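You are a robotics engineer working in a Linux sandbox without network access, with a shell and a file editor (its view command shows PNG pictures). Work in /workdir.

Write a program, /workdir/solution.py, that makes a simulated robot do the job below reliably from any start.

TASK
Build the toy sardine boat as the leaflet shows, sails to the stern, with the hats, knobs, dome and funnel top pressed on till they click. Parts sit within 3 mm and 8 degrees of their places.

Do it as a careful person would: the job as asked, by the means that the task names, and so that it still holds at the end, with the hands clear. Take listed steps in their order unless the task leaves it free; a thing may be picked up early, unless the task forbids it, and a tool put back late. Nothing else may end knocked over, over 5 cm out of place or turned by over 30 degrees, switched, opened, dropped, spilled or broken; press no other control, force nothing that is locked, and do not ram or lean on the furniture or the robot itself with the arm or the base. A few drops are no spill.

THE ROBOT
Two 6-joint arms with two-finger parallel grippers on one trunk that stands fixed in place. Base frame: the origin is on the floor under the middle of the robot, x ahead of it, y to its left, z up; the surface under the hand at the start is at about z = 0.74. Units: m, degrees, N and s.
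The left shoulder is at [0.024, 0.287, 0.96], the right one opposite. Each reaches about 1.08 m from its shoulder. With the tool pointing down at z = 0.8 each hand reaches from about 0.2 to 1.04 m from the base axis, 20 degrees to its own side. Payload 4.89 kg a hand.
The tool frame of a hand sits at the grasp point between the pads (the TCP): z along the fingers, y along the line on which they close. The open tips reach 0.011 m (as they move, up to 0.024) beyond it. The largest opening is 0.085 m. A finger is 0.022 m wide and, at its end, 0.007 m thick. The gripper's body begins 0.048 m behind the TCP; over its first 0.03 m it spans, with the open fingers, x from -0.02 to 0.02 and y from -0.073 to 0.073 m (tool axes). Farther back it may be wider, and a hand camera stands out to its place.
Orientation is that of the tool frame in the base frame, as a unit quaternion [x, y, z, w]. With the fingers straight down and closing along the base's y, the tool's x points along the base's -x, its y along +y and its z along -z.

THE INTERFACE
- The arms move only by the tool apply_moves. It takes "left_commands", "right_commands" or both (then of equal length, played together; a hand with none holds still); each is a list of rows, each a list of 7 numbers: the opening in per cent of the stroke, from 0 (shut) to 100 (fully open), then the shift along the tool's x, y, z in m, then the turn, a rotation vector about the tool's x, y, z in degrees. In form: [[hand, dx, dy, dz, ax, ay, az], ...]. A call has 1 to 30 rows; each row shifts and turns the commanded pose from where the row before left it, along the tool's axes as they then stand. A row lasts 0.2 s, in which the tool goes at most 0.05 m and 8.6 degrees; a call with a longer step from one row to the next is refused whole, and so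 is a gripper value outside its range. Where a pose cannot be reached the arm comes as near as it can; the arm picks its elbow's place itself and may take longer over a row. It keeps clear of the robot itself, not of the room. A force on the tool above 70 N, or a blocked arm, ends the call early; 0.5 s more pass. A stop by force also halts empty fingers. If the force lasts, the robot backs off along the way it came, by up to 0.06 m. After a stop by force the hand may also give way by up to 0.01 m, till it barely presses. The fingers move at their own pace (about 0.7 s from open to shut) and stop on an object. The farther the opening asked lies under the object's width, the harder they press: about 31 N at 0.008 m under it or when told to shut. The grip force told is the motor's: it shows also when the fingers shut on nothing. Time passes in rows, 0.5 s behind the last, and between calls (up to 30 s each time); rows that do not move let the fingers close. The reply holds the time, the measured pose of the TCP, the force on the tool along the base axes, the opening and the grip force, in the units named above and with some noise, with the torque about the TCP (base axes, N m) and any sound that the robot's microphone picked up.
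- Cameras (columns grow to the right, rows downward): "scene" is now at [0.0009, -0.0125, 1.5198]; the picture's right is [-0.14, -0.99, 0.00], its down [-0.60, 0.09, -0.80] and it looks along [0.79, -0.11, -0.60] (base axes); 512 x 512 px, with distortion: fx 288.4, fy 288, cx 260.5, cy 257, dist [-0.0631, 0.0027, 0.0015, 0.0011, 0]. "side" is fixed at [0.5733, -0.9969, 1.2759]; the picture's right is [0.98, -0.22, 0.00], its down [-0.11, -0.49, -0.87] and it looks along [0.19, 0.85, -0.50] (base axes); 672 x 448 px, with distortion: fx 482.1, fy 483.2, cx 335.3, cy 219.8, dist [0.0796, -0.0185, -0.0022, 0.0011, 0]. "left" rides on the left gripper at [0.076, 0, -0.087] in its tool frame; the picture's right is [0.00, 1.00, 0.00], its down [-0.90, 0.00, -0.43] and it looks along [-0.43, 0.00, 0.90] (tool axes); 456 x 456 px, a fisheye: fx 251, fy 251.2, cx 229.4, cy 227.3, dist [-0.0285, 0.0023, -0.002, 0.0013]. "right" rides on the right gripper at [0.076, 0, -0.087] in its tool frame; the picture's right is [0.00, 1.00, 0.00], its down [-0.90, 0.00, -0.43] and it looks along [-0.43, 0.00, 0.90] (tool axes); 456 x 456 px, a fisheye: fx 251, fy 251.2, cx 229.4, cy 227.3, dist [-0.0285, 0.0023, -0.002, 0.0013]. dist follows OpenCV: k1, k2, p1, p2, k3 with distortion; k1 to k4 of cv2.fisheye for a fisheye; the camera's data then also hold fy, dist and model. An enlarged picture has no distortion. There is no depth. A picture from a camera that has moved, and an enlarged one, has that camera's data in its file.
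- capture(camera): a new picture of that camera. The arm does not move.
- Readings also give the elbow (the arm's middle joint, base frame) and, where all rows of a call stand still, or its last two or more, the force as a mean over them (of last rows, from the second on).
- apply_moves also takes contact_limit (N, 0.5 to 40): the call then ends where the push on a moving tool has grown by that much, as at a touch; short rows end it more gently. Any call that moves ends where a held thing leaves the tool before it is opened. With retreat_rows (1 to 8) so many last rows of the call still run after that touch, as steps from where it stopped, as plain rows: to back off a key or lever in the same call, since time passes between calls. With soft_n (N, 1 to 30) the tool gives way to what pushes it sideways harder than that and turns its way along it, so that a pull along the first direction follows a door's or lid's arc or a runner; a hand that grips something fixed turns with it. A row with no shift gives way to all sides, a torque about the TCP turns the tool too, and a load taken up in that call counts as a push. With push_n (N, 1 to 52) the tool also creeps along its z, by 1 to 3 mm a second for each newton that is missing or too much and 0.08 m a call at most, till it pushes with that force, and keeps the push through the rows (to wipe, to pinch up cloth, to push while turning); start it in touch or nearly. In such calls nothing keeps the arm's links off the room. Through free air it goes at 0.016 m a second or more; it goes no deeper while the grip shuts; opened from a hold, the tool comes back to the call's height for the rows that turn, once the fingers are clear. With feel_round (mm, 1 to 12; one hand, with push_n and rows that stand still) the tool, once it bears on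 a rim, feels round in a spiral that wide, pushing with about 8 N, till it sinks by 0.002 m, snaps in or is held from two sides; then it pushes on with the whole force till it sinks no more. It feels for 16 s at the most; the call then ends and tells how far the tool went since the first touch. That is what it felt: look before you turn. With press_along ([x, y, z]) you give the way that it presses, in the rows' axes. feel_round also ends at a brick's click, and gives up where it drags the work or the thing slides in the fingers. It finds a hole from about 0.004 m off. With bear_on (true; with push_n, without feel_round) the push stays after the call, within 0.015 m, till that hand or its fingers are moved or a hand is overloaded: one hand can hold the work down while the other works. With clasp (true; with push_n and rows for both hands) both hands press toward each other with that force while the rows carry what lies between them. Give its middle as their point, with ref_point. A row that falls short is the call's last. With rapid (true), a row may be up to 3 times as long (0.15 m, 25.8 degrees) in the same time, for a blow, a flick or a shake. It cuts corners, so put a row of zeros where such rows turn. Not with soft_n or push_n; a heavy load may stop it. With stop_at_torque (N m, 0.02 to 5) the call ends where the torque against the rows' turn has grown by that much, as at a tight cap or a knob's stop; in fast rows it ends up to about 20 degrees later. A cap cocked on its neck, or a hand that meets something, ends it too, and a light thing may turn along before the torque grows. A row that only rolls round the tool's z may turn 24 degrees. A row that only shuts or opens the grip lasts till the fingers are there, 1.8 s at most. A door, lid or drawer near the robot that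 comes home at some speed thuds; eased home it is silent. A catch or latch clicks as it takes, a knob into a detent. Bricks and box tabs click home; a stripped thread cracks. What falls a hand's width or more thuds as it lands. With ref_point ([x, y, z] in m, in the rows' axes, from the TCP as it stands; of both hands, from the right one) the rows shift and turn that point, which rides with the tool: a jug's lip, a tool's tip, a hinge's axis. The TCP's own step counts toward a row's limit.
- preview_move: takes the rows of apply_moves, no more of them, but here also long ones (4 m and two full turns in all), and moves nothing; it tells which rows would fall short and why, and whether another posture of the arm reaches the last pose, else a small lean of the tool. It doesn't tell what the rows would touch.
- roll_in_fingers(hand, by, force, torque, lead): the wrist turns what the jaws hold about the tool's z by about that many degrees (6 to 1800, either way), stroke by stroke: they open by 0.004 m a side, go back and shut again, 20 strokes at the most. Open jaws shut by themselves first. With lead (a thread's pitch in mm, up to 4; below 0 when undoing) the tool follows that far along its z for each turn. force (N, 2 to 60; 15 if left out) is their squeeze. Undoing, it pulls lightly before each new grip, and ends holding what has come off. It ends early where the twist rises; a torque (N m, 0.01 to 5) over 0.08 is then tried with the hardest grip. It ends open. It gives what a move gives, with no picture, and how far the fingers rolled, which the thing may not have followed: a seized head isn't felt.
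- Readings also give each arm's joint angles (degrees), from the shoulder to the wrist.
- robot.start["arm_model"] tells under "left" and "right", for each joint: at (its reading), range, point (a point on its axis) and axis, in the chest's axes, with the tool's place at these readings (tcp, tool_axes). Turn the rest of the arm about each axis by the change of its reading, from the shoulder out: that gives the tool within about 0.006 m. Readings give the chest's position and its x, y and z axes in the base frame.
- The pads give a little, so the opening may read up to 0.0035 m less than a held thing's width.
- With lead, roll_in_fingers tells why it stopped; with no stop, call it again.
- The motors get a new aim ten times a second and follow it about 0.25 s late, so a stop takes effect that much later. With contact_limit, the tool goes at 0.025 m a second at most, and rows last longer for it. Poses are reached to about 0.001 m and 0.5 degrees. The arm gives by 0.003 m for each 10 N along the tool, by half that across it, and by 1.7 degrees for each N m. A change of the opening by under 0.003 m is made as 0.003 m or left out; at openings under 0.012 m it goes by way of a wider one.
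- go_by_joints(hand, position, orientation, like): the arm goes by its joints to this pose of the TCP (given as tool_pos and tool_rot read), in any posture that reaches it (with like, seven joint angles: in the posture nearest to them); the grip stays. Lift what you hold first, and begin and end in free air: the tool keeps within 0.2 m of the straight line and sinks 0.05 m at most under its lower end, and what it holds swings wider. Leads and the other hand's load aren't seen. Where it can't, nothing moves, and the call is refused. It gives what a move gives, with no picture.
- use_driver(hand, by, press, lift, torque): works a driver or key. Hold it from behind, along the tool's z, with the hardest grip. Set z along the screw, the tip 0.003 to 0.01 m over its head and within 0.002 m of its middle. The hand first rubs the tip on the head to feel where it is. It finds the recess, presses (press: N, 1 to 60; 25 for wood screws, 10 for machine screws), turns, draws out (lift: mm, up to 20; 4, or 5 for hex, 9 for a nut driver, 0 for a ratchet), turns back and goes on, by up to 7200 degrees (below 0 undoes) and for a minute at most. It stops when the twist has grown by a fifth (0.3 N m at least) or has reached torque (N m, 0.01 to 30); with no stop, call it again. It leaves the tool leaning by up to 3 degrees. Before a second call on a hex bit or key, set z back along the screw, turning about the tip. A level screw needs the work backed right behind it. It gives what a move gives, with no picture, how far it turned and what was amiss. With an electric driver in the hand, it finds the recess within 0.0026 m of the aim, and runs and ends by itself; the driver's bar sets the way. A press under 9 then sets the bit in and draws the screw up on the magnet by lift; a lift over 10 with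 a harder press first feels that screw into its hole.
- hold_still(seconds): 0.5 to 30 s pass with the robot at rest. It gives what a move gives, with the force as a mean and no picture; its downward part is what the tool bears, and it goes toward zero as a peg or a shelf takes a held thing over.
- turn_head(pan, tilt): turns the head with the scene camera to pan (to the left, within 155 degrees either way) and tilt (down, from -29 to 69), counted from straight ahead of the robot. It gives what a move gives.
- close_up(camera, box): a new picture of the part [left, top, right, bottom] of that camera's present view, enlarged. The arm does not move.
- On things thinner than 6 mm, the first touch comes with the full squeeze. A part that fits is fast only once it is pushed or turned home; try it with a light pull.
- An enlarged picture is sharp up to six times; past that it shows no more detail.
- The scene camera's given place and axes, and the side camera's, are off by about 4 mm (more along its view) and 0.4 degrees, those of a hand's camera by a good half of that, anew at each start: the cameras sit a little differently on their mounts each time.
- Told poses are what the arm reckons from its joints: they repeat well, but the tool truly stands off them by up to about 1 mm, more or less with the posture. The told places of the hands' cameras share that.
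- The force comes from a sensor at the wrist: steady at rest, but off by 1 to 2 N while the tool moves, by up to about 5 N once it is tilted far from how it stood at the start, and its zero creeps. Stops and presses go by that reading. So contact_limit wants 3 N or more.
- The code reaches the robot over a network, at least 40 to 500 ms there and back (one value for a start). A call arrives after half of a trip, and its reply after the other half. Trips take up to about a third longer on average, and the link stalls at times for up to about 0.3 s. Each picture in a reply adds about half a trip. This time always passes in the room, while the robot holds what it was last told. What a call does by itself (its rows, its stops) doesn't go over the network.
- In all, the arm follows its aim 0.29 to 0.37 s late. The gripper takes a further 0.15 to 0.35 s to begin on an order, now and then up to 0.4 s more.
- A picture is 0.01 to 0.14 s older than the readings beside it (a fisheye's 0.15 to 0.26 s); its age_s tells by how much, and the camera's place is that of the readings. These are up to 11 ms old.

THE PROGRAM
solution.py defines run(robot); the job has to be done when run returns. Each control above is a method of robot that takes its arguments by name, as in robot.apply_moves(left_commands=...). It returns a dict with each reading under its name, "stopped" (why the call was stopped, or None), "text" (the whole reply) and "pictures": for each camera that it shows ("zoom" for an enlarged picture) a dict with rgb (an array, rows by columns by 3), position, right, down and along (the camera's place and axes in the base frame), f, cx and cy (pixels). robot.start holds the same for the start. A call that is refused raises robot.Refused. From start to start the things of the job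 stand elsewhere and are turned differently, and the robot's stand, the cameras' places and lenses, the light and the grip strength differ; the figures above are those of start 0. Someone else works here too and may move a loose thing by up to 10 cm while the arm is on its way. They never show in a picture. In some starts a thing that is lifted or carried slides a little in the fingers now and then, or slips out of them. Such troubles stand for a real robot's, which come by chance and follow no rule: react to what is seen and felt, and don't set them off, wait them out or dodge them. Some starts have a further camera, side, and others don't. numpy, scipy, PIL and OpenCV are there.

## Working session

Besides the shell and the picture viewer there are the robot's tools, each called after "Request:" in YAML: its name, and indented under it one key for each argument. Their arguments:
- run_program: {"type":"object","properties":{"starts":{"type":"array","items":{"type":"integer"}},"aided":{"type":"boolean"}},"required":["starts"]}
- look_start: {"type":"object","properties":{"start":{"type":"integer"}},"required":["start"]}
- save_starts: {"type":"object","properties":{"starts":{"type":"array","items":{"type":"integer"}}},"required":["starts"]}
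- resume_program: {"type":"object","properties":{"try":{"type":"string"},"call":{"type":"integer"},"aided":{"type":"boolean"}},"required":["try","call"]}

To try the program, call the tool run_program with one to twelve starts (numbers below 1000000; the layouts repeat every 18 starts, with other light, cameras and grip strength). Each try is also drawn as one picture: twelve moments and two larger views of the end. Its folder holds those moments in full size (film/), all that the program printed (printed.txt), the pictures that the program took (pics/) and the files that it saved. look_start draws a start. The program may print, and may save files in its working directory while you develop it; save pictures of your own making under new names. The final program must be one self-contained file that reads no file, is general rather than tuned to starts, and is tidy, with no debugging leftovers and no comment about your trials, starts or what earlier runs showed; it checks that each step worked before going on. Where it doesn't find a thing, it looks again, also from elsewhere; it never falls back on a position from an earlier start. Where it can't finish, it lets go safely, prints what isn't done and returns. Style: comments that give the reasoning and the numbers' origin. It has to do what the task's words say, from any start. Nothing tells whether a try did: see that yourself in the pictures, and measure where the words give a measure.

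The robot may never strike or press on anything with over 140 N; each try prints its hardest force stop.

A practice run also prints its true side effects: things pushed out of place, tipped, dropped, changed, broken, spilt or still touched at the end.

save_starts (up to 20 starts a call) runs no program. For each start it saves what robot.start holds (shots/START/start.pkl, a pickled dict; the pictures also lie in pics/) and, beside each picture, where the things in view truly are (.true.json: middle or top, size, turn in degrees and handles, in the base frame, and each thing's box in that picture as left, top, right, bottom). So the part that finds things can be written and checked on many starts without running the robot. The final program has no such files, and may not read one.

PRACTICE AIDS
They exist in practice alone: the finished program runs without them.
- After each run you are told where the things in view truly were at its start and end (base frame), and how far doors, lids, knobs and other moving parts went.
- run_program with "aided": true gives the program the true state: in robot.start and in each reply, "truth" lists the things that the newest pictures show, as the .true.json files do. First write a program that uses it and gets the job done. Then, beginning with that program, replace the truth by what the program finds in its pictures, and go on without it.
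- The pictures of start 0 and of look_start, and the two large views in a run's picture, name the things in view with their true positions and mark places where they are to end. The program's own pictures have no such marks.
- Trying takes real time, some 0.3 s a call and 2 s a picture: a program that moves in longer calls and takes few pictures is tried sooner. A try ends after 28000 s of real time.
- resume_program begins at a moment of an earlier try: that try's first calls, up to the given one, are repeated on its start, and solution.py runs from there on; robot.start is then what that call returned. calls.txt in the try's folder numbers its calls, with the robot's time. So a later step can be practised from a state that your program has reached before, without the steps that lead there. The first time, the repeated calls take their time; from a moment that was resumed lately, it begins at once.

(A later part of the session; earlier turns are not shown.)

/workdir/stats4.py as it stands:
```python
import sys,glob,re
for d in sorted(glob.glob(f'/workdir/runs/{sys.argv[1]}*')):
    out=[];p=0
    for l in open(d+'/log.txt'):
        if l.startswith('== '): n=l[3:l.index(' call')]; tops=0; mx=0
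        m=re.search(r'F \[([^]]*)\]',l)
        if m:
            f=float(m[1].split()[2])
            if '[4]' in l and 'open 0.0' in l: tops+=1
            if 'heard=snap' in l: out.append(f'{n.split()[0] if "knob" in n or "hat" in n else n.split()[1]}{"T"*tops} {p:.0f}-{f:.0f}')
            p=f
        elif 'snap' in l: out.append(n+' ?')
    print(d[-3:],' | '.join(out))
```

Request:
run_program:
  starts: [200,205,207,209,212,213,214,215,216,217]

```text
start 200: the program ran to its end; ended at 902 s after 415 calls; force stops 0; side effects: none; picture: runs/023_start200/film.png
truly, at the start (base frame, m): boat hull middle [0.905, 0.233, 0.805], turned 92.0 degrees; boat cabin middle [0.674, 0.704, 0.752], turned 74.0 degrees; boat wheelhouse middle [0.983, 0.599, 0.751], turned -141.0 degrees; wheelhouse roof middle [0.788, 0.606, 0.744], turned 21.0 degrees; boat funnel middle [0.751, 0.201, 0.753], turned -106.0 degrees; red boat lamp middle [0.762, 0.511, 0.749], turned 144.0 degrees; green boat lamp middle [0.71, 0.035, 0.749], turned 115.0 degrees; boat lifebuoy middle [0.735, 0.415, 0.744], turned 64.0 degrees; sardine block middle [0.974, -0.088, 0.749], turned -83.0 degrees; sardine block middle [0.774, 0.283, 0.749], turned 12.0 degrees; toy skipper middle [0.673, -0.019, 0.764], turned -117.0 degrees; toy deckhand middle [1.005, -0.012, 0.764], turned 160.0 degrees; main sail middle [0.864, -0.107, 0.844], turned 175.0 degrees; mizzen sail middle [0.862, 0.493, 0.82], turned 176.0 degrees; funnel top middle [0.654, 0.491, 0.746], turned -120.0 degrees; radar dome middle [0.746, 0.153, 0.751], turned 20.0 degrees
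truly, at the end (base frame, m): boat hull middle [0.905, 0.232, 0.805], turned 93.0 degrees; boat cabin middle [0.908, 0.173, 0.794], turned -88.0 degrees; boat wheelhouse middle [0.908, 0.172, 0.817], turned 92.0 degrees; wheelhouse roof middle [0.908, 0.172, 0.832], turned -86.0 degrees; boat funnel middle [0.909, 0.154, 0.849], turned -117.0 degrees; red boat lamp middle [0.863, 0.326, 0.791], turned 127.0 degrees; green boat lamp middle [0.939, 0.33, 0.791], turned 117.0 degrees; boat lifebuoy middle [0.899, 0.382, 0.786], turned 96.0 degrees; sardine block middle [0.905, 0.244, 0.791], turned -88.0 degrees; sardine block middle [0.903, 0.281, 0.791], turned -87.0 degrees; toy skipper middle [0.945, 0.1, 0.806], turned -162.0 degrees; toy deckhand middle [0.879, 0.097, 0.806], turned -108.0 degrees; main sail middle [0.903, 0.282, 0.874], turned 92.0 degrees; mizzen sail middle [0.914, 0.029, 0.85], turned 92.0 degrees; funnel top middle [0.909, 0.153, 0.868], turned -160.0 degrees; radar dome middle [0.907, 0.191, 0.847], turned -7.0 degrees
Setback: the funnel top is not where it was seen.
The boat is built.

start 205: the program ran to its end; ended at 1061 s after 469 calls; force stops 0; side effects: none; picture: runs/023_start205/film.png
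truly, at the start (base frame, m): boat hull middle [0.947, 0.143, 0.805], turned 93.0 degrees; boat cabin middle [0.746, 0.524, 0.752], turned 15.0 degrees; boat wheelhouse middle [0.719, 0.385, 0.751], turned 159.0 degrees; wheelhouse roof middle [0.858, 0.529, 0.744], turned -153.0 degrees; boat funnel middle [0.794, 0.038, 0.753], turned -8.0 degrees; red boat lamp middle [0.802, 0.213, 0.749], turned -21.0 degrees; green boat lamp middle [0.716, 0.237, 0.749], turned 41.0 degrees; boat lifebuoy middle [0.717, 0.142, 0.744], turned -93.0 degrees; sardine block middle [0.84, -0.131, 0.749], turned 39.0 degrees; sardine block middle [0.905, -0.335, 0.749], turned -27.0 degrees; toy skipper middle [0.778, -0.406, 0.764], turned -157.0 degrees; toy deckhand middle [0.84, 0.121, 0.764], turned 35.0 degrees; main sail middle [1.012, -0.182, 0.844], turned 145.0 degrees; mizzen sail middle [0.878, 0.403, 0.82], turned 168.0 degrees; funnel top middle [0.747, 0.62, 0.746], turned -88.0 degrees; radar dome middle [0.705, 0.307, 0.751], turned 86.0 degrees
truly, at the end (base frame, m): boat hull middle [0.948, 0.143, 0.805], turned 93.0 degrees; boat cabin middle [0.951, 0.083, 0.794], turned 93.0 degrees; boat wheelhouse middle [0.95, 0.082, 0.817], turned 93.0 degrees; wheelhouse roof middle [0.951, 0.083, 0.832], turned -86.0 degrees; boat funnel middle [0.952, 0.064, 0.849], turned -28.0 degrees; red boat lamp middle [0.904, 0.236, 0.791], turned -9.0 degrees; green boat lamp middle [0.98, 0.24, 0.791], turned 25.0 degrees; boat lifebuoy middle [0.938, 0.292, 0.786], turned -119.0 degrees; sardine block middle [0.944, 0.191, 0.791], turned -87.0 degrees; sardine block middle [0.947, 0.154, 0.791], turned -87.0 degrees; toy skipper middle [0.988, 0.011, 0.806], turned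 136.0 degrees; toy deckhand middle [0.922, 0.007, 0.806], turned 50.0 degrees; main sail middle [0.946, 0.192, 0.874], turned 93.0 degrees; mizzen sail middle [0.959, -0.06, 0.85], turned 93.0 degrees; funnel top middle [0.952, 0.064, 0.868], turned -150.0 degrees; radar dome middle [0.95, 0.102, 0.847], turned 30.0 degrees
Setback: the cabin has slipped.
The boat is built.

start 207: the program ran to its end; ended at 1305 s after 280 calls; force stops 0; side effects: none; picture: runs/023_start207/film.png
truly, at the start (base frame, m): boat hull middle [0.914, 0.073, 0.805], turned -73.0 degrees; boat cabin middle [0.709, 0.373, 0.752], turned 94.0 degrees; boat wheelhouse middle [0.738, 0.117, 0.751], turned -158.0 degrees; wheelhouse roof middle [0.807, 0.391, 0.744], turned -79.0 degrees; boat funnel middle [0.693, 0.508, 0.753], turned -91.0 degrees; red boat lamp middle [0.678, 0.185, 0.749], turned -66.0 degrees; green boat lamp middle [0.712, -0.242, 0.749], turned -77.0 degrees; boat lifebuoy middle [0.71, -0.152, 0.744], turned -38.0 degrees; sardine block middle [0.755, -0.321, 0.749], turned 58.0 degrees; sardine block middle [0.851, -0.191, 0.749], turned 43.0 degrees; toy skipper middle [0.746, -0.05, 0.764], turned 163.0 degrees; toy deckhand middle [0.67, -0.352, 0.764], turned 22.0 degrees; main sail middle [1.042, -0.204, 0.844], turned -142.0 degrees; mizzen sail middle [0.957, 0.365, 0.82], turned -154.0 degrees; funnel top middle [0.637, 0.311, 0.746], turned -124.0 degrees; radar dome middle [0.718, 0.007, 0.751], turned 136.0 degrees
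truly, at the end (base frame, m): boat hull middle [0.914, 0.073, 0.805], turned -73.0 degrees; boat cabin middle [0.896, 0.13, 0.794], turned 107.0 degrees; boat wheelhouse middle [0.896, 0.131, 0.817], turned 107.0 degrees; wheelhouse roof middle [0.913, 0.236, 0.792], turned -62.0 degrees; boat funnel middle [0.693, 0.508, 0.753], turned -91.0 degrees; red boat lamp middle [0.678, 0.185, 0.749], turned -66.0 degrees; green boat lamp middle [0.712, -0.242, 0.749], turned -77.0 degrees; boat lifebuoy middle [0.71, -0.152, 0.744], turned -38.0 degrees; sardine block middle [0.755, -0.321, 0.749], turned 58.0 degrees; sardine block middle [0.851, -0.191, 0.749], turned 43.0 degrees; toy skipper middle [0.746, -0.05, 0.764], turned 163.0 degrees; toy deckhand middle [0.67, -0.352, 0.764], turned 22.0 degrees; main sail middle [1.042, -0.204, 0.844], turned -142.0 degrees; mizzen sail middle [0.957, 0.365, 0.82], turned -154.0 degrees; funnel top middle [0.637, 0.311, 0.746], turned -124.0 degrees; radar dome middle [0.718, 0.007, 0.751], turned 136.0 degrees
Setback: the roof has slipped.
Setback: the roof is not where it was seen.
Setback: the roof is not where it was seen.
Setback: the roof is not where it was seen.
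Setback: the roof is not to be seen.
Setback: the roof is not where it was seen.
Setback: the roof is not where it was seen.
Setback: the roof is not to be seen.
Setback: the roof is not where it was seen.
Setback: the roof is not where it was seen.
Not done, these parts are not on the boat: roof, funnel, radar dome, funnel top, aft sardine block, fore sardine block, lifebuoy, green lamp, red lamp, skipper, deckhand, white hat, red hat, mizzen sail, main sail, blue knob, gold knob

start 209: the program ran to its end; ended at 2634 s after 552 calls; force stops 0; side effects: none; picture: runs/023_start209/film.png
truly, at the start (base frame, m): boat hull middle [0.918, 0.137, 0.805], turned 78.0 degrees; boat cabin middle [0.752, 0.269, 0.752], turned -102.0 degrees; boat wheelhouse middle [0.98, 0.476, 0.751], turned 120.0 degrees; wheelhouse roof middle [0.716, 0.527, 0.744], turned 25.0 degrees; boat funnel middle [0.652, 0.283, 0.753], turned 13.0 degrees; red boat lamp middle [0.697, -0.034, 0.749], turned -96.0 degrees; green boat lamp middle [0.73, -0.126, 0.749], turned -3.0 degrees; boat lifebuoy middle [0.646, 0.346, 0.744], turned 170.0 degrees; sardine block middle [0.635, 0.188, 0.749], turned -162.0 degrees; sardine block middle [0.896, -0.112, 0.749], turned -177.0 degrees; toy skipper middle [0.79, -0.386, 0.764], turned -76.0 degrees; toy deckhand middle [0.985, -0.135, 0.764], turned 162.0 degrees; main sail middle [0.829, -0.243, 0.844], turned 175.0 degrees; mizzen sail middle [0.871, 0.45, 0.82], turned 166.0 degrees; funnel top middle [0.742, 0.131, 0.746], turned 129.0 degrees; radar dome middle [0.695, 0.424, 0.751], turned 34.0 degrees
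truly, at the end (base frame, m): boat hull middle [0.917, 0.137, 0.805], turned 78.0 degrees; boat cabin middle [0.904, 0.078, 0.794], turned -102.0 degrees; boat wheelhouse middle [0.905, 0.078, 0.817], turned 78.0 degrees; wheelhouse roof middle [0.905, 0.078, 0.832], turned 78.0 degrees; boat funnel middle [0.901, 0.06, 0.849], turned -15.0 degrees; red boat lamp middle [0.899, 0.239, 0.791], turned -59.0 degrees; green boat lamp middle [0.974, 0.223, 0.791], turned 19.0 degrees; boat lifebuoy middle [0.948, 0.283, 0.786], turned -153.0 degrees; sardine block middle [0.92, 0.148, 0.791], turned -102.0 degrees; sardine block middle [0.927, 0.184, 0.791], turned -102.0 degrees; toy skipper middle [0.922, -0.002, 0.806], turned 0.0 degrees; toy deckhand middle [0.857, 0.012, 0.806], turned -179.0 degrees; main sail middle [0.829, -0.243, 0.844], turned 175.0 degrees; mizzen sail middle [0.838, 0.281, 0.76], turned 57.0 degrees; funnel top middle [0.901, 0.059, 0.868], turned -111.0 degrees; radar dome middle [0.909, 0.097, 0.847], turned -55.0 degrees
Setback: the roof has slipped.
Setback: the mizzen sail has slipped.
Setback: the mizzen sail is not where it was seen.
Setback: the mizzen sail is not where it was seen.
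Setback: the mizzen sail is not where it was seen.
Setback: the mizzen sail is not where it was seen.
Setback: the mizzen sail is not where it was seen.
Setback: the mizzen sail is not where it was seen.
Setback: the mizzen sail is not where it was seen.
Setback: the mizzen sail is not where it was seen.
Setback: the mizzen sail is not where it was seen.
Not done, these parts are not on the boat: mizzen sail, main sail, blue knob, gold knob

start 212: the program ran to its end; ended at 888 s after 384 calls; force stops 0; side effects: none; picture: runs/023_start212/film.png
truly, at the start (base frame, m): boat hull middle [0.875, -0.05, 0.805], turned -84.0 degrees; boat cabin middle [0.689, 0.397, 0.752], turned -1.0 degrees; boat wheelhouse middle [0.733, 0.274, 0.751], turned -91.0 degrees; wheelhouse roof middle [0.784, 0.419, 0.744], turned -78.0 degrees; boat funnel middle [0.964, 0.435, 0.753], turned 70.0 degrees; red boat lamp middle [0.811, 0.25, 0.749], turned -135.0 degrees; green boat lamp middle [0.938, -0.302, 0.749], turned -136.0 degrees; boat lifebuoy middle [0.729, 0.081, 0.744], turned -136.0 degrees; sardine block middle [0.737, -0.274, 0.749], turned 1.0 degrees; sardine block middle [0.706, -0.469, 0.749], turned 130.0 degrees; toy skipper middle [0.726, -0.357, 0.764], turned -73.0 degrees; toy deckhand middle [0.779, -0.485, 0.764], turned 40.0 degrees; main sail middle [0.864, -0.355, 0.844], turned -168.0 degrees; mizzen sail middle [0.909, 0.252, 0.82], turned -146.0 degrees; funnel top middle [0.908, 0.348, 0.746], turned 37.0 degrees; radar dome middle [0.765, 0.013, 0.751], turned -157.0 degrees
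truly, at the end (base frame, m): boat hull middle [0.875, -0.049, 0.805], turned -84.0 degrees; boat cabin middle [0.868, 0.01, 0.794], turned 95.0 degrees; boat wheelhouse middle [0.869, 0.011, 0.817], turned -84.0 degrees; wheelhouse roof middle [0.868, 0.011, 0.832], turned -85.0 degrees; boat funnel middle [0.867, 0.03, 0.849], turned 16.0 degrees; red boat lamp middle [0.921, -0.141, 0.791], turned -166.0 degrees; green boat lamp middle [0.846, -0.149, 0.791], turned -58.0 degrees; boat lifebuoy middle [0.889, -0.198, 0.786], turned -116.0 degrees; sardine block middle [0.88, -0.098, 0.791], turned 96.0 degrees; sardine block middle [0.876, -0.06, 0.791], turned -85.0 degrees; toy skipper middle [0.829, 0.081, 0.806], turned -100.0 degrees; toy deckhand middle [0.895, 0.087, 0.806], turned 28.0 degrees; main sail middle [0.879, -0.098, 0.874], turned -84.0 degrees; mizzen sail middle [0.855, 0.152, 0.85], turned -84.0 degrees; funnel top middle [0.867, 0.029, 0.868], turned 52.0 degrees; radar dome middle [0.871, -0.008, 0.847], turned 165.0 degrees
The boat is built.

start 213: the program ran to its end; ended at 953 s after 414 calls; force stops 0; side effects: none; picture: runs/023_start213/film.png
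truly, at the start (base frame, m): boat hull middle [0.896, 0.026, 0.805], turned -81.0 degrees; boat cabin middle [0.736, 0.486, 0.752], turned -5.0 degrees; boat wheelhouse middle [0.97, 0.563, 0.751], turned 51.0 degrees; wheelhouse roof middle [0.939, 0.42, 0.744], turned 73.0 degrees; boat funnel middle [0.821, 0.266, 0.753], turned -168.0 degrees; red boat lamp middle [0.686, 0.303, 0.749], turned 55.0 degrees; green boat lamp middle [0.639, -0.052, 0.749], turned -13.0 degrees; boat lifebuoy middle [0.76, -0.075, 0.744], turned 49.0 degrees; sardine block middle [0.696, 0.07, 0.749], turned -174.0 degrees; sardine block middle [0.731, 0.209, 0.749], turned -144.0 degrees; toy skipper middle [0.676, -0.085, 0.764], turned 7.0 degrees; toy deckhand middle [0.752, -0.328, 0.764], turned 93.0 degrees; main sail middle [0.9, -0.241, 0.844], turned 178.0 degrees; mizzen sail middle [0.819, 0.366, 0.82], turned 164.0 degrees; funnel top middle [0.88, 0.587, 0.746], turned 50.0 degrees; radar dome middle [0.766, 0.014, 0.751], turned -24.0 degrees
truly, at the end (base frame, m): boat hull middle [0.896, 0.027, 0.805], turned -81.0 degrees; boat cabin middle [0.886, 0.086, 0.794], turned -81.0 degrees; boat wheelhouse middle [0.887, 0.087, 0.817], turned -81.0 degrees; wheelhouse roof middle [0.886, 0.086, 0.832], turned -81.0 degrees; boat funnel middle [0.883, 0.105, 0.849], turned 71.0 degrees; red boat lamp middle [0.948, -0.062, 0.791], turned 36.0 degrees; green boat lamp middle [0.873, -0.074, 0.791], turned 21.0 degrees; boat lifebuoy middle [0.919, -0.122, 0.786], turned -10.0 degrees; sardine block middle [0.897, 0.016, 0.791], turned -81.0 degrees; sardine block middle [0.904, -0.022, 0.791], turned -81.0 degrees; toy skipper middle [0.842, 0.154, 0.806], turned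 -30.0 degrees; toy deckhand middle [0.907, 0.164, 0.806], turned 54.0 degrees; main sail middle [0.904, -0.022, 0.874], turned -81.0 degrees; mizzen sail middle [0.864, 0.227, 0.85], turned -81.0 degrees; funnel top middle [0.883, 0.105, 0.868], turned 28.0 degrees; radar dome middle [0.889, 0.067, 0.847], turned -68.0 degrees
Setback: the lifebuoy is not where it was seen.
The boat is built.

start 214: the program ran to its end; ended at 765 s after 379 calls; force stops 0; side effects: none; picture: runs/023_start214/film.png
truly, at the start (base frame, m): boat hull middle [0.883, 0.048, 0.805], turned -91.0 degrees; boat cabin middle [0.88, 0.579, 0.752], turned 164.0 degrees; boat wheelhouse middle [0.676, 0.228, 0.751], turned -120.0 degrees; wheelhouse roof middle [0.782, 0.462, 0.744], turned 12.0 degrees; boat funnel middle [0.891, 0.283, 0.753], turned -84.0 degrees; red boat lamp middle [0.684, 0.11, 0.749], turned 109.0 degrees; green boat lamp middle [0.719, -0.113, 0.749], turned 18.0 degrees; boat lifebuoy middle [0.768, -0.298, 0.744], turned -3.0 degrees; sardine block middle [0.757, 0.013, 0.749], turned 122.0 degrees; sardine block middle [0.716, -0.187, 0.749], turned 31.0 degrees; toy skipper middle [0.663, -0.298, 0.764], turned -133.0 degrees; toy deckhand middle [0.757, -0.362, 0.764], turned -109.0 degrees; main sail middle [0.927, -0.323, 0.844], turned 179.0 degrees; mizzen sail middle [0.937, 0.381, 0.82], turned -145.0 degrees; funnel top middle [0.704, 0.508, 0.746], turned 179.0 degrees; radar dome middle [0.742, 0.083, 0.751], turned -63.0 degrees
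truly, at the end (base frame, m): boat hull middle [0.883, 0.048, 0.805], turned -91.0 degrees; boat cabin middle [0.884, 0.109, 0.794], turned 89.0 degrees; boat wheelhouse middle [0.884, 0.109, 0.817], turned 89.0 degrees; wheelhouse roof middle [0.884, 0.109, 0.832], turned -91.0 degrees; boat funnel middle [0.884, 0.128, 0.849], turned -17.0 degrees; red boat lamp middle [0.92, -0.048, 0.791], turned 94.0 degrees; green boat lamp middle [0.844, -0.047, 0.791], turned 15.0 degrees; boat lifebuoy middle [0.881, -0.102, 0.786], turned 14.0 degrees; sardine block middle [0.884, 0.037, 0.791], turned 89.0 degrees; sardine block middle [0.883, -0.001, 0.791], turned 89.0 degrees; toy skipper middle [0.852, 0.183, 0.806], turned -136.0 degrees; toy deckhand middle [0.918, 0.182, 0.806], turned -140.0 degrees; main sail middle [0.884, -0.001, 0.874], turned -91.0 degrees; mizzen sail middle [0.886, 0.251, 0.85], turned -91.0 degrees; funnel top middle [0.884, 0.127, 0.868], turned 155.0 degrees; radar dome middle [0.884, 0.089, 0.847], turned -92.0 degrees
The boat is built.

start 215: the program ran to its end; ended at 1011 s after 464 calls; force stops 0; side effects: none; picture: runs/023_start215/film.png
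truly, at the start (base frame, m): boat hull middle [0.852, 0.052, 0.805], turned 83.0 degrees; boat cabin middle [0.663, 0.209, 0.752], turned 35.0 degrees; boat wheelhouse middle [0.988, 0.094, 0.751], turned -101.0 degrees; wheelhouse roof middle [0.819, 0.585, 0.744], turned 16.0 degrees; boat funnel middle [1.023, 0.386, 0.753], turned -121.0 degrees; red boat lamp middle [0.764, 0.33, 0.749], turned 12.0 degrees; green boat lamp middle [0.736, 0.191, 0.749], turned 16.0 degrees; boat lifebuoy middle [0.655, 0.093, 0.744], turned -77.0 degrees; sardine block middle [0.984, -0.024, 0.749], turned 58.0 degrees; sardine block middle [0.682, -0.267, 0.749], turned -134.0 degrees; toy skipper middle [0.732, -0.177, 0.764], turned -127.0 degrees; toy deckhand middle [0.756, -0.318, 0.764], turned -1.0 degrees; main sail middle [0.93, -0.291, 0.844], turned -151.0 degrees; mizzen sail middle [0.899, 0.309, 0.82], turned 162.0 degrees; funnel top middle [0.73, -0.005, 0.746], turned 179.0 degrees; radar dome middle [0.803, 0.409, 0.751], turned -50.0 degrees
truly, at the end (base frame, m): boat hull middle [0.852, 0.052, 0.805], turned 83.0 degrees; boat cabin middle [0.845, -0.007, 0.794], turned -97.0 degrees; boat wheelhouse middle [0.845, -0.008, 0.817], turned -97.0 degrees; wheelhouse roof middle [0.845, -0.007, 0.832], turned -97.0 degrees; boat funnel middle [0.843, -0.026, 0.849], turned -143.0 degrees; red boat lamp middle [0.826, 0.152, 0.791], turned 4.0 degrees; green boat lamp middle [0.901, 0.143, 0.791], turned 10.0 degrees; boat lifebuoy middle [0.871, 0.201, 0.786], turned -23.0 degrees; sardine block middle [0.858, 0.101, 0.791], turned -97.0 degrees; sardine block middle [0.854, 0.064, 0.791], turned 83.0 degrees; toy skipper middle [0.869, -0.085,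 0.806], turned -31.0 degrees; toy deckhand middle [0.803, -0.077, 0.806], turned 38.0 degrees; main sail middle [0.857, 0.101, 0.874], turned 83.0 degrees; mizzen sail middle [0.827, -0.149, 0.85], turned 83.0 degrees; funnel top middle [0.843, -0.026, 0.868], turned 169.0 degrees; radar dome middle [0.847, 0.011, 0.847], turned -106.0 degrees
Setback: the main sail is not seen in the fingers.
Setback: the gold knob is not where it was seen.
The boat is built.

start 216: the program ran to its end; ended at 798 s after 381 calls; force stops 0; side effects: none; picture: runs/023_start216/film.png
truly, at the start (base frame, m): boat hull middle [0.863, -0.107, 0.805], turned 83.0 degrees; boat cabin middle [0.729, 0.347, 0.752], turned -113.0 degrees; boat wheelhouse middle [0.661, 0.097, 0.751], turned 71.0 degrees; wheelhouse roof middle [0.894, 0.432, 0.744], turned 19.0 degrees; boat funnel middle [0.998, 0.006, 0.753], turned 25.0 degrees; red boat lamp middle [0.711, -0.015, 0.749], turned -17.0 degrees; green boat lamp middle [0.69, -0.321, 0.749], turned 142.0 degrees; boat lifebuoy middle [0.68, -0.27, 0.744], turned -88.0 degrees; sardine block middle [0.738, -0.146, 0.749], turned -7.0 degrees; sardine block middle [0.717, -0.418, 0.749], turned 18.0 degrees; toy skipper middle [0.654, -0.565, 0.764], turned 73.0 degrees; toy deckhand middle [0.866, -0.541, 0.764], turned 128.0 degrees; main sail middle [0.866, -0.419, 0.844], turned 171.0 degrees; mizzen sail middle [0.896, 0.172, 0.82], turned 180.0 degrees; funnel top middle [0.744, 0.068, 0.746], turned 173.0 degrees; radar dome middle [0.706, -0.065, 0.751], turned -72.0 degrees
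truly, at the end (base frame, m): boat hull middle [0.863, -0.107, 0.805], turned 83.0 degrees; boat cabin middle [0.855, -0.166, 0.794], turned -98.0 degrees; boat wheelhouse middle [0.856, -0.167, 0.817], turned 83.0 degrees; wheelhouse roof middle [0.855, -0.166, 0.832], turned 83.0 degrees; boat funnel middle [0.852, -0.186, 0.849], turned 97.0 degrees; red boat lamp middle [0.837, -0.007, 0.791], turned -10.0 degrees; green boat lamp middle [0.913, -0.017, 0.791], turned 172.0 degrees; boat lifebuoy middle [0.882, 0.042, 0.786], turned -96.0 degrees; sardine block middle [0.869, -0.059, 0.791], turned 82.0 degrees; sardine block middle [0.864, -0.096, 0.791], turned 83.0 degrees; toy skipper middle [0.879, -0.244, 0.806], turned 18.0 degrees; toy deckhand middle [0.813, -0.236, 0.806], turned -178.0 degrees; main sail middle [0.87, -0.058, 0.874], turned 83.0 degrees; mizzen sail middle [0.837, -0.308, 0.85], turned 83.0 degrees; funnel top middle [0.853, -0.185, 0.868], turned 148.0 degrees; radar dome middle [0.858, -0.148, 0.847], turned -51.0 degrees
The boat is built.

start 217: the program ran to its end; ended at 977 s after 429 calls; force stops 0; side effects: none; picture: runs/023_start217/film.png
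truly, at the start (base frame, m): boat hull middle [0.925, -0.091, 0.805], turned -83.0 degrees; boat cabin middle [0.708, 0.332, 0.752], turned 102.0 degrees; boat wheelhouse middle [0.921, 0.407, 0.751], turned -106.0 degrees; wheelhouse roof middle [0.722, 0.124, 0.744], turned 42.0 degrees; boat funnel middle [0.777, 0.364, 0.753], turned -176.0 degrees; red boat lamp middle [0.988, 0.199, 0.749], turned 94.0 degrees; green boat lamp middle [0.689, -0.168, 0.749], turned 4.0 degrees; boat lifebuoy middle [0.746, -0.251, 0.744], turned 68.0 degrees; sardine block middle [0.746, -0.022, 0.749], turned 101.0 degrees; sardine block middle [0.644, -0.263, 0.749], turned 85.0 degrees; toy skipper middle [0.855, -0.557, 0.764], turned 147.0 degrees; toy deckhand middle [0.675, -0.551, 0.764], turned 44.0 degrees; main sail middle [0.805, -0.368, 0.844], turned -161.0 degrees; mizzen sail middle [0.856, 0.271, 0.82], turned 172.0 degrees; funnel top middle [0.718, 0.416, 0.746], turned -116.0 degrees; radar dome middle [0.793, 0.199, 0.751], turned -70.0 degrees
truly, at the end (base frame, m): boat hull middle [0.925, -0.091, 0.805], turned -83.0 degrees; boat cabin middle [0.917, -0.032, 0.794], turned 97.0 degrees; boat wheelhouse middle [0.917, -0.032, 0.817], turned -83.0 degrees; wheelhouse roof middle [0.917, -0.032, 0.832], turned 98.0 degrees; boat funnel middle [0.915, -0.013, 0.849], turned 159.0 degrees; red boat lamp middle [0.974, -0.181, 0.791], turned 71.0 degrees; green boat lamp middle [0.899, -0.191, 0.791], turned 8.0 degrees; boat lifebuoy middle [0.944, -0.24, 0.786], turned 120.0 degrees; sardine block middle [0.926, -0.101, 0.791], turned -83.0 degrees; sardine block middle [0.932, -0.138, 0.791], turned -83.0 degrees; toy skipper middle [0.875,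 0.038, 0.806], turned 140.0 degrees; toy deckhand middle [0.94, 0.046, 0.806], turned -114.0 degrees; main sail middle [0.931, -0.14, 0.874], turned -83.0 degrees; mizzen sail middle [0.899, 0.11, 0.85], turned -83.0 degrees; funnel top middle [0.915, -0.013, 0.868], turned -153.0 degrees; radar dome middle [0.92, -0.05, 0.847], turned -42.0 degrees
Setback: the cabin is not where it was seen.
The boat is built.
```

```bash
cd /workdir; grep -h " top .* sunk" runs/023_*/log.txt | sed 's/\[((.*), /[/' | awk '{print}' | head -70; python3 stats4.py 023; grep -c ERROR runs/023_*/log.txt; grep -h "STOP" runs/023_*/log.txt | head
```

```text
 top radar dome sunk 2.1 click True pitch 0 (1,)
 top funnel top sunk 1.8 click True pitch 0 (1,)
 top white hat sunk 2.2 click True pitch 15 (1,)
 top red hat sunk 2.4 click True pitch 0 (1,)
 top blue knob sunk 2.3 click True pitch 15 (1,)
 top gold knob sunk 1.5 click True pitch -0 (1,)
 top radar dome sunk 2.2 click True pitch 15 (1,)
 top funnel top sunk 2.6 click True pitch 25 (1,)
 top white hat sunk 2.1 click True pitch 35 (1,)
 top red hat sunk 2.1 click True pitch 15 (1,)
 top blue knob sunk 2.7 click True pitch 35 (1,)
 top gold knob sunk 2.5 click True pitch 15 (1,)
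 top radar dome sunk 2.2 click True pitch 15 (1,)
 top funnel top sunk 1.9 click True pitch 15 (1,)
 top white hat sunk 2.2 click True pitch 15 (1,)
 top red hat sunk 1.7 click True pitch -0 (1,)
 top radar dome sunk 1.8 click True pitch 15 (1,)
 top funnel top sunk 1.8 click True pitch 15 (1,)
 top white hat sunk 2.1 click True pitch -0 (1,)
 top red hat sunk 1.5 click True pitch 25 (1,)
 top blue knob sunk 2.7 click True pitch -0 (1,)
 top gold knob sunk 2.2 click True pitch 15 (1,)
 top radar dome sunk 2.9 click True pitch 15 (1,)
 top funnel top sunk 1.5 click True pitch 0 (1,)
 top white hat sunk 2.2 click True pitch 0 (1,)
 top red hat sunk 2.7 click True pitch -0 (1,)
 top blue knob sunk 2.3 click True pitch -0 (1,)
 top gold knob sunk 2.4 click True pitch 15 (1,)
 top radar dome sunk 2.4 click True pitch -0 (1,)
 top funnel top sunk 1.2 click True pitch -0 (1,)
 top white hat sunk 2.3 click True pitch -0 (1,)
 top red hat sunk 2.0 click True pitch -0 (1,)
 top blue knob sunk 3.2 click True pitch -0 (1,)
 top gold knob sunk 2.5 click True pitch 15 (1,)
 top radar dome sunk 2.4 click True pitch -0 (1,)
 top funnel top sunk 1.7 click True pitch 0 (1,)
 top white hat sunk 2.2 click True pitch -0 (1,)
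 top red hat sunk 2.5 click True pitch 0 (1,)
 top blue knob sunk 2.5 click True pitch 25 (1,)
 top gold knob sunk 2.0 click True pitch -0 (1,)
 top radar dome sunk 2.6 click True pitch 0 (1,)
 top funnel top sunk 1.9 click True pitch 0 (1,)
 top white hat sunk 2.4 click True pitch 0 (1,)
 top red hat sunk 2.3 click True pitch 0 (1,)
 top blue knob sunk 2.8 click True pitch -0 (1,)
 top gold knob sunk 1.9 click True pitch 15 (1,)
 top radar dome sunk 2.4 click True pitch 15 (1,)
 top funnel top sunk 2.2 click True pitch 25 (1,)
 top white hat sunk 2.1 click True pitch 0 (1,)
 top red hat sunk 2.2 click True pitch 25 (1,)
 top blue knob sunk 2.2 click True pitch 15 (1,)
 top gold knob sunk 2.0 click True pitch 15 (1,)
200 domeT 8-15 | topT 15-22 | whiteT 4-9 | redT 3-8 | blueT 15-22 | goldT 10-15
205 domeT 16-22 | topT 14-20 | whiteT 3-7 | redT 3-8 | blueT 18-24 | goldT 15-20
207 
209 domeT 4-7 | topT 16-21 | whiteT 3-6 | redT 4-9
212 domeT 16-22 | topT 17-23 | whiteT 4-8 | redT 4-7 | blueT 16-23 | goldT 9-14
213 domeT 16-21 | topT 15-24 | whiteT 2-8 | redT 2-7 | blueT 17-22 | goldT 8-14
214 domeT 14-24 | topT 17-22 | whiteT 4-8 | redT 3-10 | blueT 16-22 | goldT 8-14
215 domeT 8-13 | topT 16-23 | whiteT 3-8 | redT 3-8 | blueT 26-32 | goldT 8-15
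216 domeT 10-17 | topT 11-16 | whiteT 3-8 | redT 3-9 | blueT 10-15 | goldT 10-14
217 domeT 14-21 | topT 13-20 | whiteT 4-8 | redT 1-6 | blueT 22-29 | goldT 16-20
runs/023_start200/log.txt:0
runs/023_start205/log.txt:0
runs/023_start207/log.txt:0
runs/023_start209/log.txt:0
runs/023_start212/log.txt:0
runs/023_start213/log.txt:0
runs/023_start214/log.txt:0
runs/023_start215/log.txt:0
runs/023_start216/log.txt:0
runs/023_start217/log.txt:0
     STOP stopped in row 5 (left hand): the held thing left the tool; the commanded pose is now the measured one call 25 open 0.0403 0.0853 [0.7519, 0.5315, 0.9081] [0.4202, -0.5995, 1.0]
     STOP stopped in row 11 (left hand): the held thing left the tool; the commanded pose is now the measured one call 62 open 0.0 0.0853 [0.8975, 0.174, 0.9136] [0.4204, -0.5998, 0.9998]
     STOP stopped in row 8 (left hand): the held thing left the tool; the commanded pose is now the measured one call 56 open 0.0259 0.0851 [0.7517, 0.4936, 0.9283] [0.4203, -0.5998, 0.9996]
     STOP stopped in row 6 (left hand): the held thing left the tool; the commanded pose is now the measured one call 324 open 0.0 0.0273 [0.8686, 0.3503, 0.9588] [0.4192, -0.6009, 0.9992]
```

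```bash
cd /workdir; grep -v "^     " runs/023_start207/log.txt | cut -c1-220 | sed -n '/== roof/,$p' | head -70
```

```text
== roof call 55 t=360
 pick roof left (0, 56, 1.5, 0, 0) tw 0 pitch -0 at [807.2 390.  740. ] call 55
   locate roof s=0.82 d= [-0.6 -0.2 -1.5 -0.   0.  -0. ] f013
 put on hull call 61
SETBACK the roof has slipped call 62
   locate boat s=0.80 d= [ 0.3  0.1 -0.  -0.  -0.   0. ] f014
found f015 radar dome:0.55 white hat:0.45 mizzen sail:0.45 main sail:0.45
found f016 radar dome:0.64 white hat:0.45 mizzen sail:0.45 main sail:0.45
found f017 radar dome:0.64 mizzen sail:0.45 main sail:0.45
survey hull=914,73,-73 leaflet=1101,109,-3 cabin=896,130,-73 wheelhouse=896,130,-73 roof=916,234,118 funnel=694,508,-2 radar dome=718,7,0 funnel top=638,311,-2 aft sardine block=755,-321,58 fore sardine block=851,-191,43
== roof call 75 t=494
SETBACK the roof is not where it was seen call 80
   examine roof at [915.5 234.3 782. ] axis [0.  0.1 1. ] tilt 7 s=0.20 f018
   locate boat s=0.79 d= [ 0. -0. -0. -0. -0.  0.] f019
found f020 roof:0.39 radar dome:0.56 white hat:0.45 mizzen sail:0.45 main sail:0.45
found f021 roof:0.39 radar dome:0.56 white hat:0.45 mizzen sail:0.45 main sail:0.45
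found f022 roof:0.39 radar dome:0.56 mizzen sail:0.45 main sail:0.45
found f023 roof:0.39 radar dome:0.56 mizzen sail:0.45 main sail:0.45
found f024 roof:0.39 radar dome:0.56 mizzen sail:0.45 main sail:0.45
found f025 roof:0.39 radar dome:0.56 mizzen sail:0.45 main sail:0.45
survey hull=914,73,-73 leaflet=1101,109,-3 cabin=896,130,-73 wheelhouse=896,130,-73 roof=915,234,118 funnel=694,508,-3 radar dome=719,7,0 funnel top=638,311,-2 aft sardine block=755,-321,58 fore sardine block=851,-191,43
== roof call 102 t=685
SETBACK the roof is not where it was seen call 106
   examine roof at [915.5 234.3 782. ] axis [0.  0.1 1. ] tilt 7 s=0.21 f026
   locate boat s=0.80 d= [ 0.  0. -0. -0. -0. -0.] f027
found f028 roof:0.00 radar dome:0.56 white hat:0.45 mizzen sail:0.45 main sail:0.45
found f029 roof:0.51 radar dome:0.56 white hat:0.45 mizzen sail:0.45 main sail:0.45
found f030 roof:0.51 radar dome:0.56 mizzen sail:0.45 main sail:0.45
found f031 radar dome:0.56 mizzen sail:0.45 main sail:0.45
survey hull=914,73,-73 leaflet=1101,109,-3 cabin=896,130,-73 wheelhouse=896,130,-73 roof=942,223,120 funnel=694,508,-2 radar dome=719,7,0 funnel top=638,311,-2 aft sardine block=755,-321,58 fore sardine block=851,-191,43
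== roof call 122 t=861
SETBACK the roof is not where it was seen call 126
   examine roof at [942.4 222.5 740. ] axis [ 0. -0.  1.] tilt 0 s=0.06 f032
   locate boat s=0.80 d= [ 0.  0. -0. -0. -0.  0.] f033
found f034 roof:0.00 radar dome:0.57 white hat:0.45 mizzen sail:0.45 main sail:0.45
found f035 roof:0.00 radar dome:0.57 white hat:0.45 mizzen sail:0.45 main sail:0.45
found f036 roof:0.00 radar dome:0.57 mizzen sail:0.45 main sail:0.45
found f037 roof:0.00 radar dome:0.57 mizzen sail:0.45 main sail:0.45
found f038 roof:0.00 radar dome:0.57 mizzen sail:0.45 main sail:0.45
found f039 roof:0.00 radar dome:0.57 mizzen sail:0.45 main sail:0.45
survey hull=914,73,-73 leaflet=1101,109,-3 cabin=896,130,-73 wheelhouse=896,130,-73 funnel=694,508,-3 radar dome=719,7,0 funnel top=638,311,-3 aft sardine block=755,-321,58 fore sardine block=851,-191,43 lifebuoy=711,-15
== roof call 148 t=1039
SETBACK the roof is not to be seen call 148
   locate boat s=0.80 d= [-0. -0. -0. -0. -0. -0.] f040
found f041 roof:0.00 radar dome:0.56 white hat:0.45 mizzen sail:0.45 main sail:0.45
found f042 roof:0.30 radar dome:0.56 white hat:0.45 mizzen sail:0.45 main sail:0.45
found f043 roof:0.30 radar dome:0.56 mizzen sail:0.45 main sail:0.45
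found f044 roof:0.32 radar dome:0.56 mizzen sail:0.45 main sail:0.45
found f045 roof:0.32 radar dome:0.56 mizzen sail:0.45 main sail:0.45
found f046 roof:0.32 radar dome:0.56 mizzen sail:0.45 main sail:0.45
survey hull=914,73,-73 leaflet=1101,109,-3 cabin=896,130,-73 wheelhouse=896,130,-73 roof=896,266,84 funnel=694,508,-3 radar dome=719,7,0 funnel top=638,311,-2 aft sardine block=755,-321,58 fore sardine block=851,-191,43 
== roof call 170 t=1220
SETBACK the roof is not where it was seen call 175
   examine roof at [895.7 265.8 820. ] axis [ 0.5 -0.9 -0. ] tilt 91 s=0.26 f047
   locate boat s=0.80 d= [-0.  0. -0. -0. -0.  0.] f048
found f049 roof:0.00 radar dome:0.56 white hat:0.45 mizzen sail:0.45 main sail:0.45
found f050 roof:0.50 radar dome:0.56 white hat:0.45 mizzen sail:0.45 main sail:0.45
found f051 roof:0.50 radar dome:0.56 mizzen sail:0.45 main sail:0.45
found f052 roof:0.50 radar dome:0.56 mizzen sail:0.45 main sail:0.45
found f053 roof:0.50 radar dome:0.56 mizzen sail:0.45 main sail:0.45
found f054 roof:0.50 radar dome:0.56 mizzen sail:0.45 main sail:0.45
survey hull=914,73,-73 leaflet=1101,109,-3 cabin=896,130,-73 wheelhouse=896,130,-73 roof=900,218,33 funnel=694,508,-0 radar dome=719,7,0 funnel top=638,311,-2 aft sardine block=755,-321,58 fore sardine block=851,-191,43 
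== roof call 197 t=1443
SETBACK the roof is not where it was seen call 201
   examine roof at [899.8 217.6 820. ] axis [0.8 0.5 0. ] tilt 88 s=0.11 f055
   locate boat s=0.79 d= [-0. -0. -0. -0. -0. -0.] f056
found f057 roof:0.00 radar dome:0.56 white hat:0.45 mizzen sail:0.45 main sail:0.45
found f058 roof:0.00 radar dome:0.56 white hat:0.45 mizzen sail:0.45 main sail:0.45
found f059 roof:0.00 radar dome:0.56 mizzen sail:0.45 main sail:0.45
found f060 roof:0.00 radar dome:0.56 mizzen sail:0.45 main sail:0.45
```

View /workdir/runs/023_start207/f018.jpg

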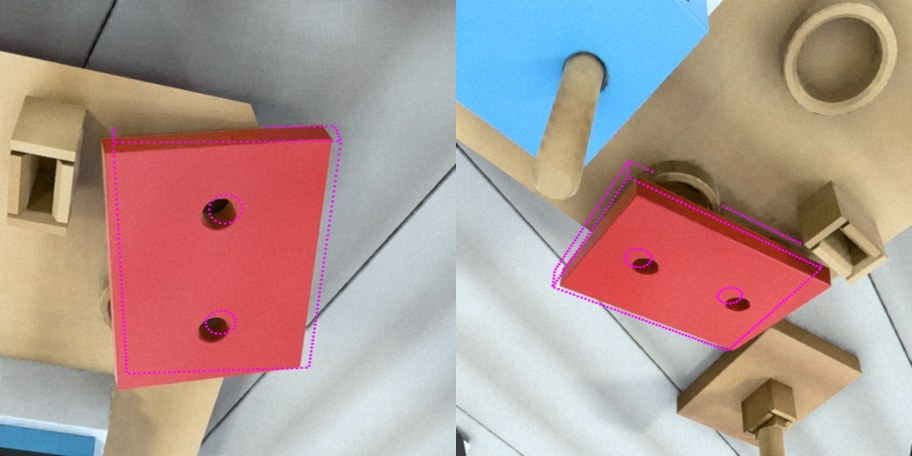

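```bash
cd /workdir; grep -v "^     " runs/023_start209/log.txt | cut -c1-200 | sed -n '/== mizzen/,$p' | grep -v "^found\|locate boat" | sed 's/^survey.*\(mizzen sail=[^ ]*\).*/survey \1/' | head -50
```

```text
== mizzen sail call 315 t=1072
 pick mizzen sail left (240, 10, 123.5, 0, 0) tw 0 pitch 15 at [846.4 454.8 752. ] call 315
   locate mizzen sail's holder s=0.83 d= [ 1.2  0.2 -1.  -0.  -0.  -0.2] f075
   locate mizzen sail s=0.69 d= [-0.1 -0.2  0.3 -0.1  1.1 -0.6] f076
 put on hull call 323
SETBACK the mizzen sail has slipped call 324
survey hull=916,136,78 leaflet=1104,164,5 cabin=904,77,78 wheelhouse=904,77,78 roof=904,77,78 funnel=900,58,78 radar dome=908,95,78 funnel top=900,58,78 aft sardine block=919,147,78 fore sardine block
== mizzen sail call 334 t=1497
SETBACK the mizzen sail is not where it was seen call 338
   examine mizzen sail at [793.5 336.7 746. ] axis [ 0.8 -0.5  0.2] tilt 80 s=0.18 f080
survey hull=916,136,78 leaflet=1104,163,5 cabin=904,77,78 wheelhouse=904,77,78 roof=904,77,78 funnel=900,58,78 radar dome=908,95,78 funnel top=900,58,78 aft sardine block=919,147,78 fore sardine block
== mizzen sail call 360 t=2043
SETBACK the mizzen sail is not where it was seen call 364
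   examine mizzen sail at [800.4 338.9 746. ] axis [ 0.8 -0.6  0.2] tilt 80 s=0.24 f088
survey hull=916,136,78 leaflet=1104,164,5 cabin=904,77,78 wheelhouse=904,77,78 roof=904,77,78 funnel=900,58,78 radar dome=908,95,78 funnel top=900,58,78 aft sardine block=919,147,78 fore sardine block
== mizzen sail call 386 t=2603
SETBACK the mizzen sail is not where it was seen call 392
   examine mizzen sail at [ 821.1 -217.3  758. ] axis [0.9 0.5 0. ] tilt 90 s=0.04 f096
survey hull=916,136,78 leaflet=1104,164,5 cabin=904,77,78 wheelhouse=904,77,78 roof=904,77,78 funnel=900,58,78 radar dome=908,95,78 funnel top=900,58,78 aft sardine block=919,147,78 fore sardine block
== mizzen sail call 414 t=3140
SETBACK the mizzen sail is not where it was seen call 418
   examine mizzen sail at [958.2 110.3 788. ] axis [ 0.2  1.  -0. ] tilt 90 s=0.05 f104
survey hull=916,136,78 leaflet=1104,163,5 cabin=904,77,78 wheelhouse=904,77,78 roof=904,77,78 funnel=900,58,78 radar dome=908,95,78 funnel top=900,58,78 aft sardine block=919,147,78 fore sardine block
== mizzen sail call 440 t=3689
SETBACK the mizzen sail is not where it was seen call 445
   examine mizzen sail at [950.4  62.4 788. ] axis [ 0.3  1.  -0.1] tilt 93 s=0.06 f112
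survey hull=916,136,78 leaflet=1104,164,5 cabin=904,77,78 wheelhouse=904,77,78 roof=904,77,78 funnel=900,58,78 radar dome=908,95,78 funnel top=900,58,78 aft sardine block=919,147,78 fore sardine block
== mizzen sail call 467 t=4266
SETBACK the mizzen sail is not where it was seen call 471
   examine mizzen sail at [931.6 107.6 807.1] axis [ 0.3  1.  -0. ] tilt 92 s=0.20 f120
survey hull=916,136,78 leaflet=1104,164,5 cabin=904,77,78 wheelhouse=904,77,78 roof=904,77,78 funnel=900,58,78 radar dome=908,95,78 funnel top=900,58,78 aft sardine block=919,147,78 fore sardine block
== mizzen sail call 493 t=4835
SETBACK the mizzen sail is not where it was seen call 497
   examine mizzen sail at [941.2 175.7 842. ] axis [-0.2 -1.   0. ] tilt 88 s=0.19 f128
survey hull=916,136,78 leaflet=1104,163,5 cabin=904,77,78 wheelhouse=904,77,78 roof=904,77,78 funnel=900,58,78 radar dome=908,95,78 funnel top=900,58,78 aft sardine block=919,147,78 fore sardine block
== mizzen sail call 519 t=5425
SETBACK the mizzen sail is not where it was seen call 524
   examine mizzen sail at [849.6 301.4 788. ] axis [ 0.8 -0.7 -0. ] tilt 90 s=0.15 f136
survey hull=916,136,78 leaflet=1104,163,5 cabin=904,77,78 wheelhouse=904,77,78 roof=904,77,78 funnel=900,58,78 radar dome=908,95,78 funnel top=900,58,78 aft sardine block=919,147,78 fore sardine block
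== mizzen sail call 546 t=6045
SETBACK the mizzen sail is not where it was seen call 550
   examine mizzen sail at [901.2 254.1 788. ] axis [-0.8  0.6  0. ] tilt 87 s=0.07 f144
end 552 6086
```

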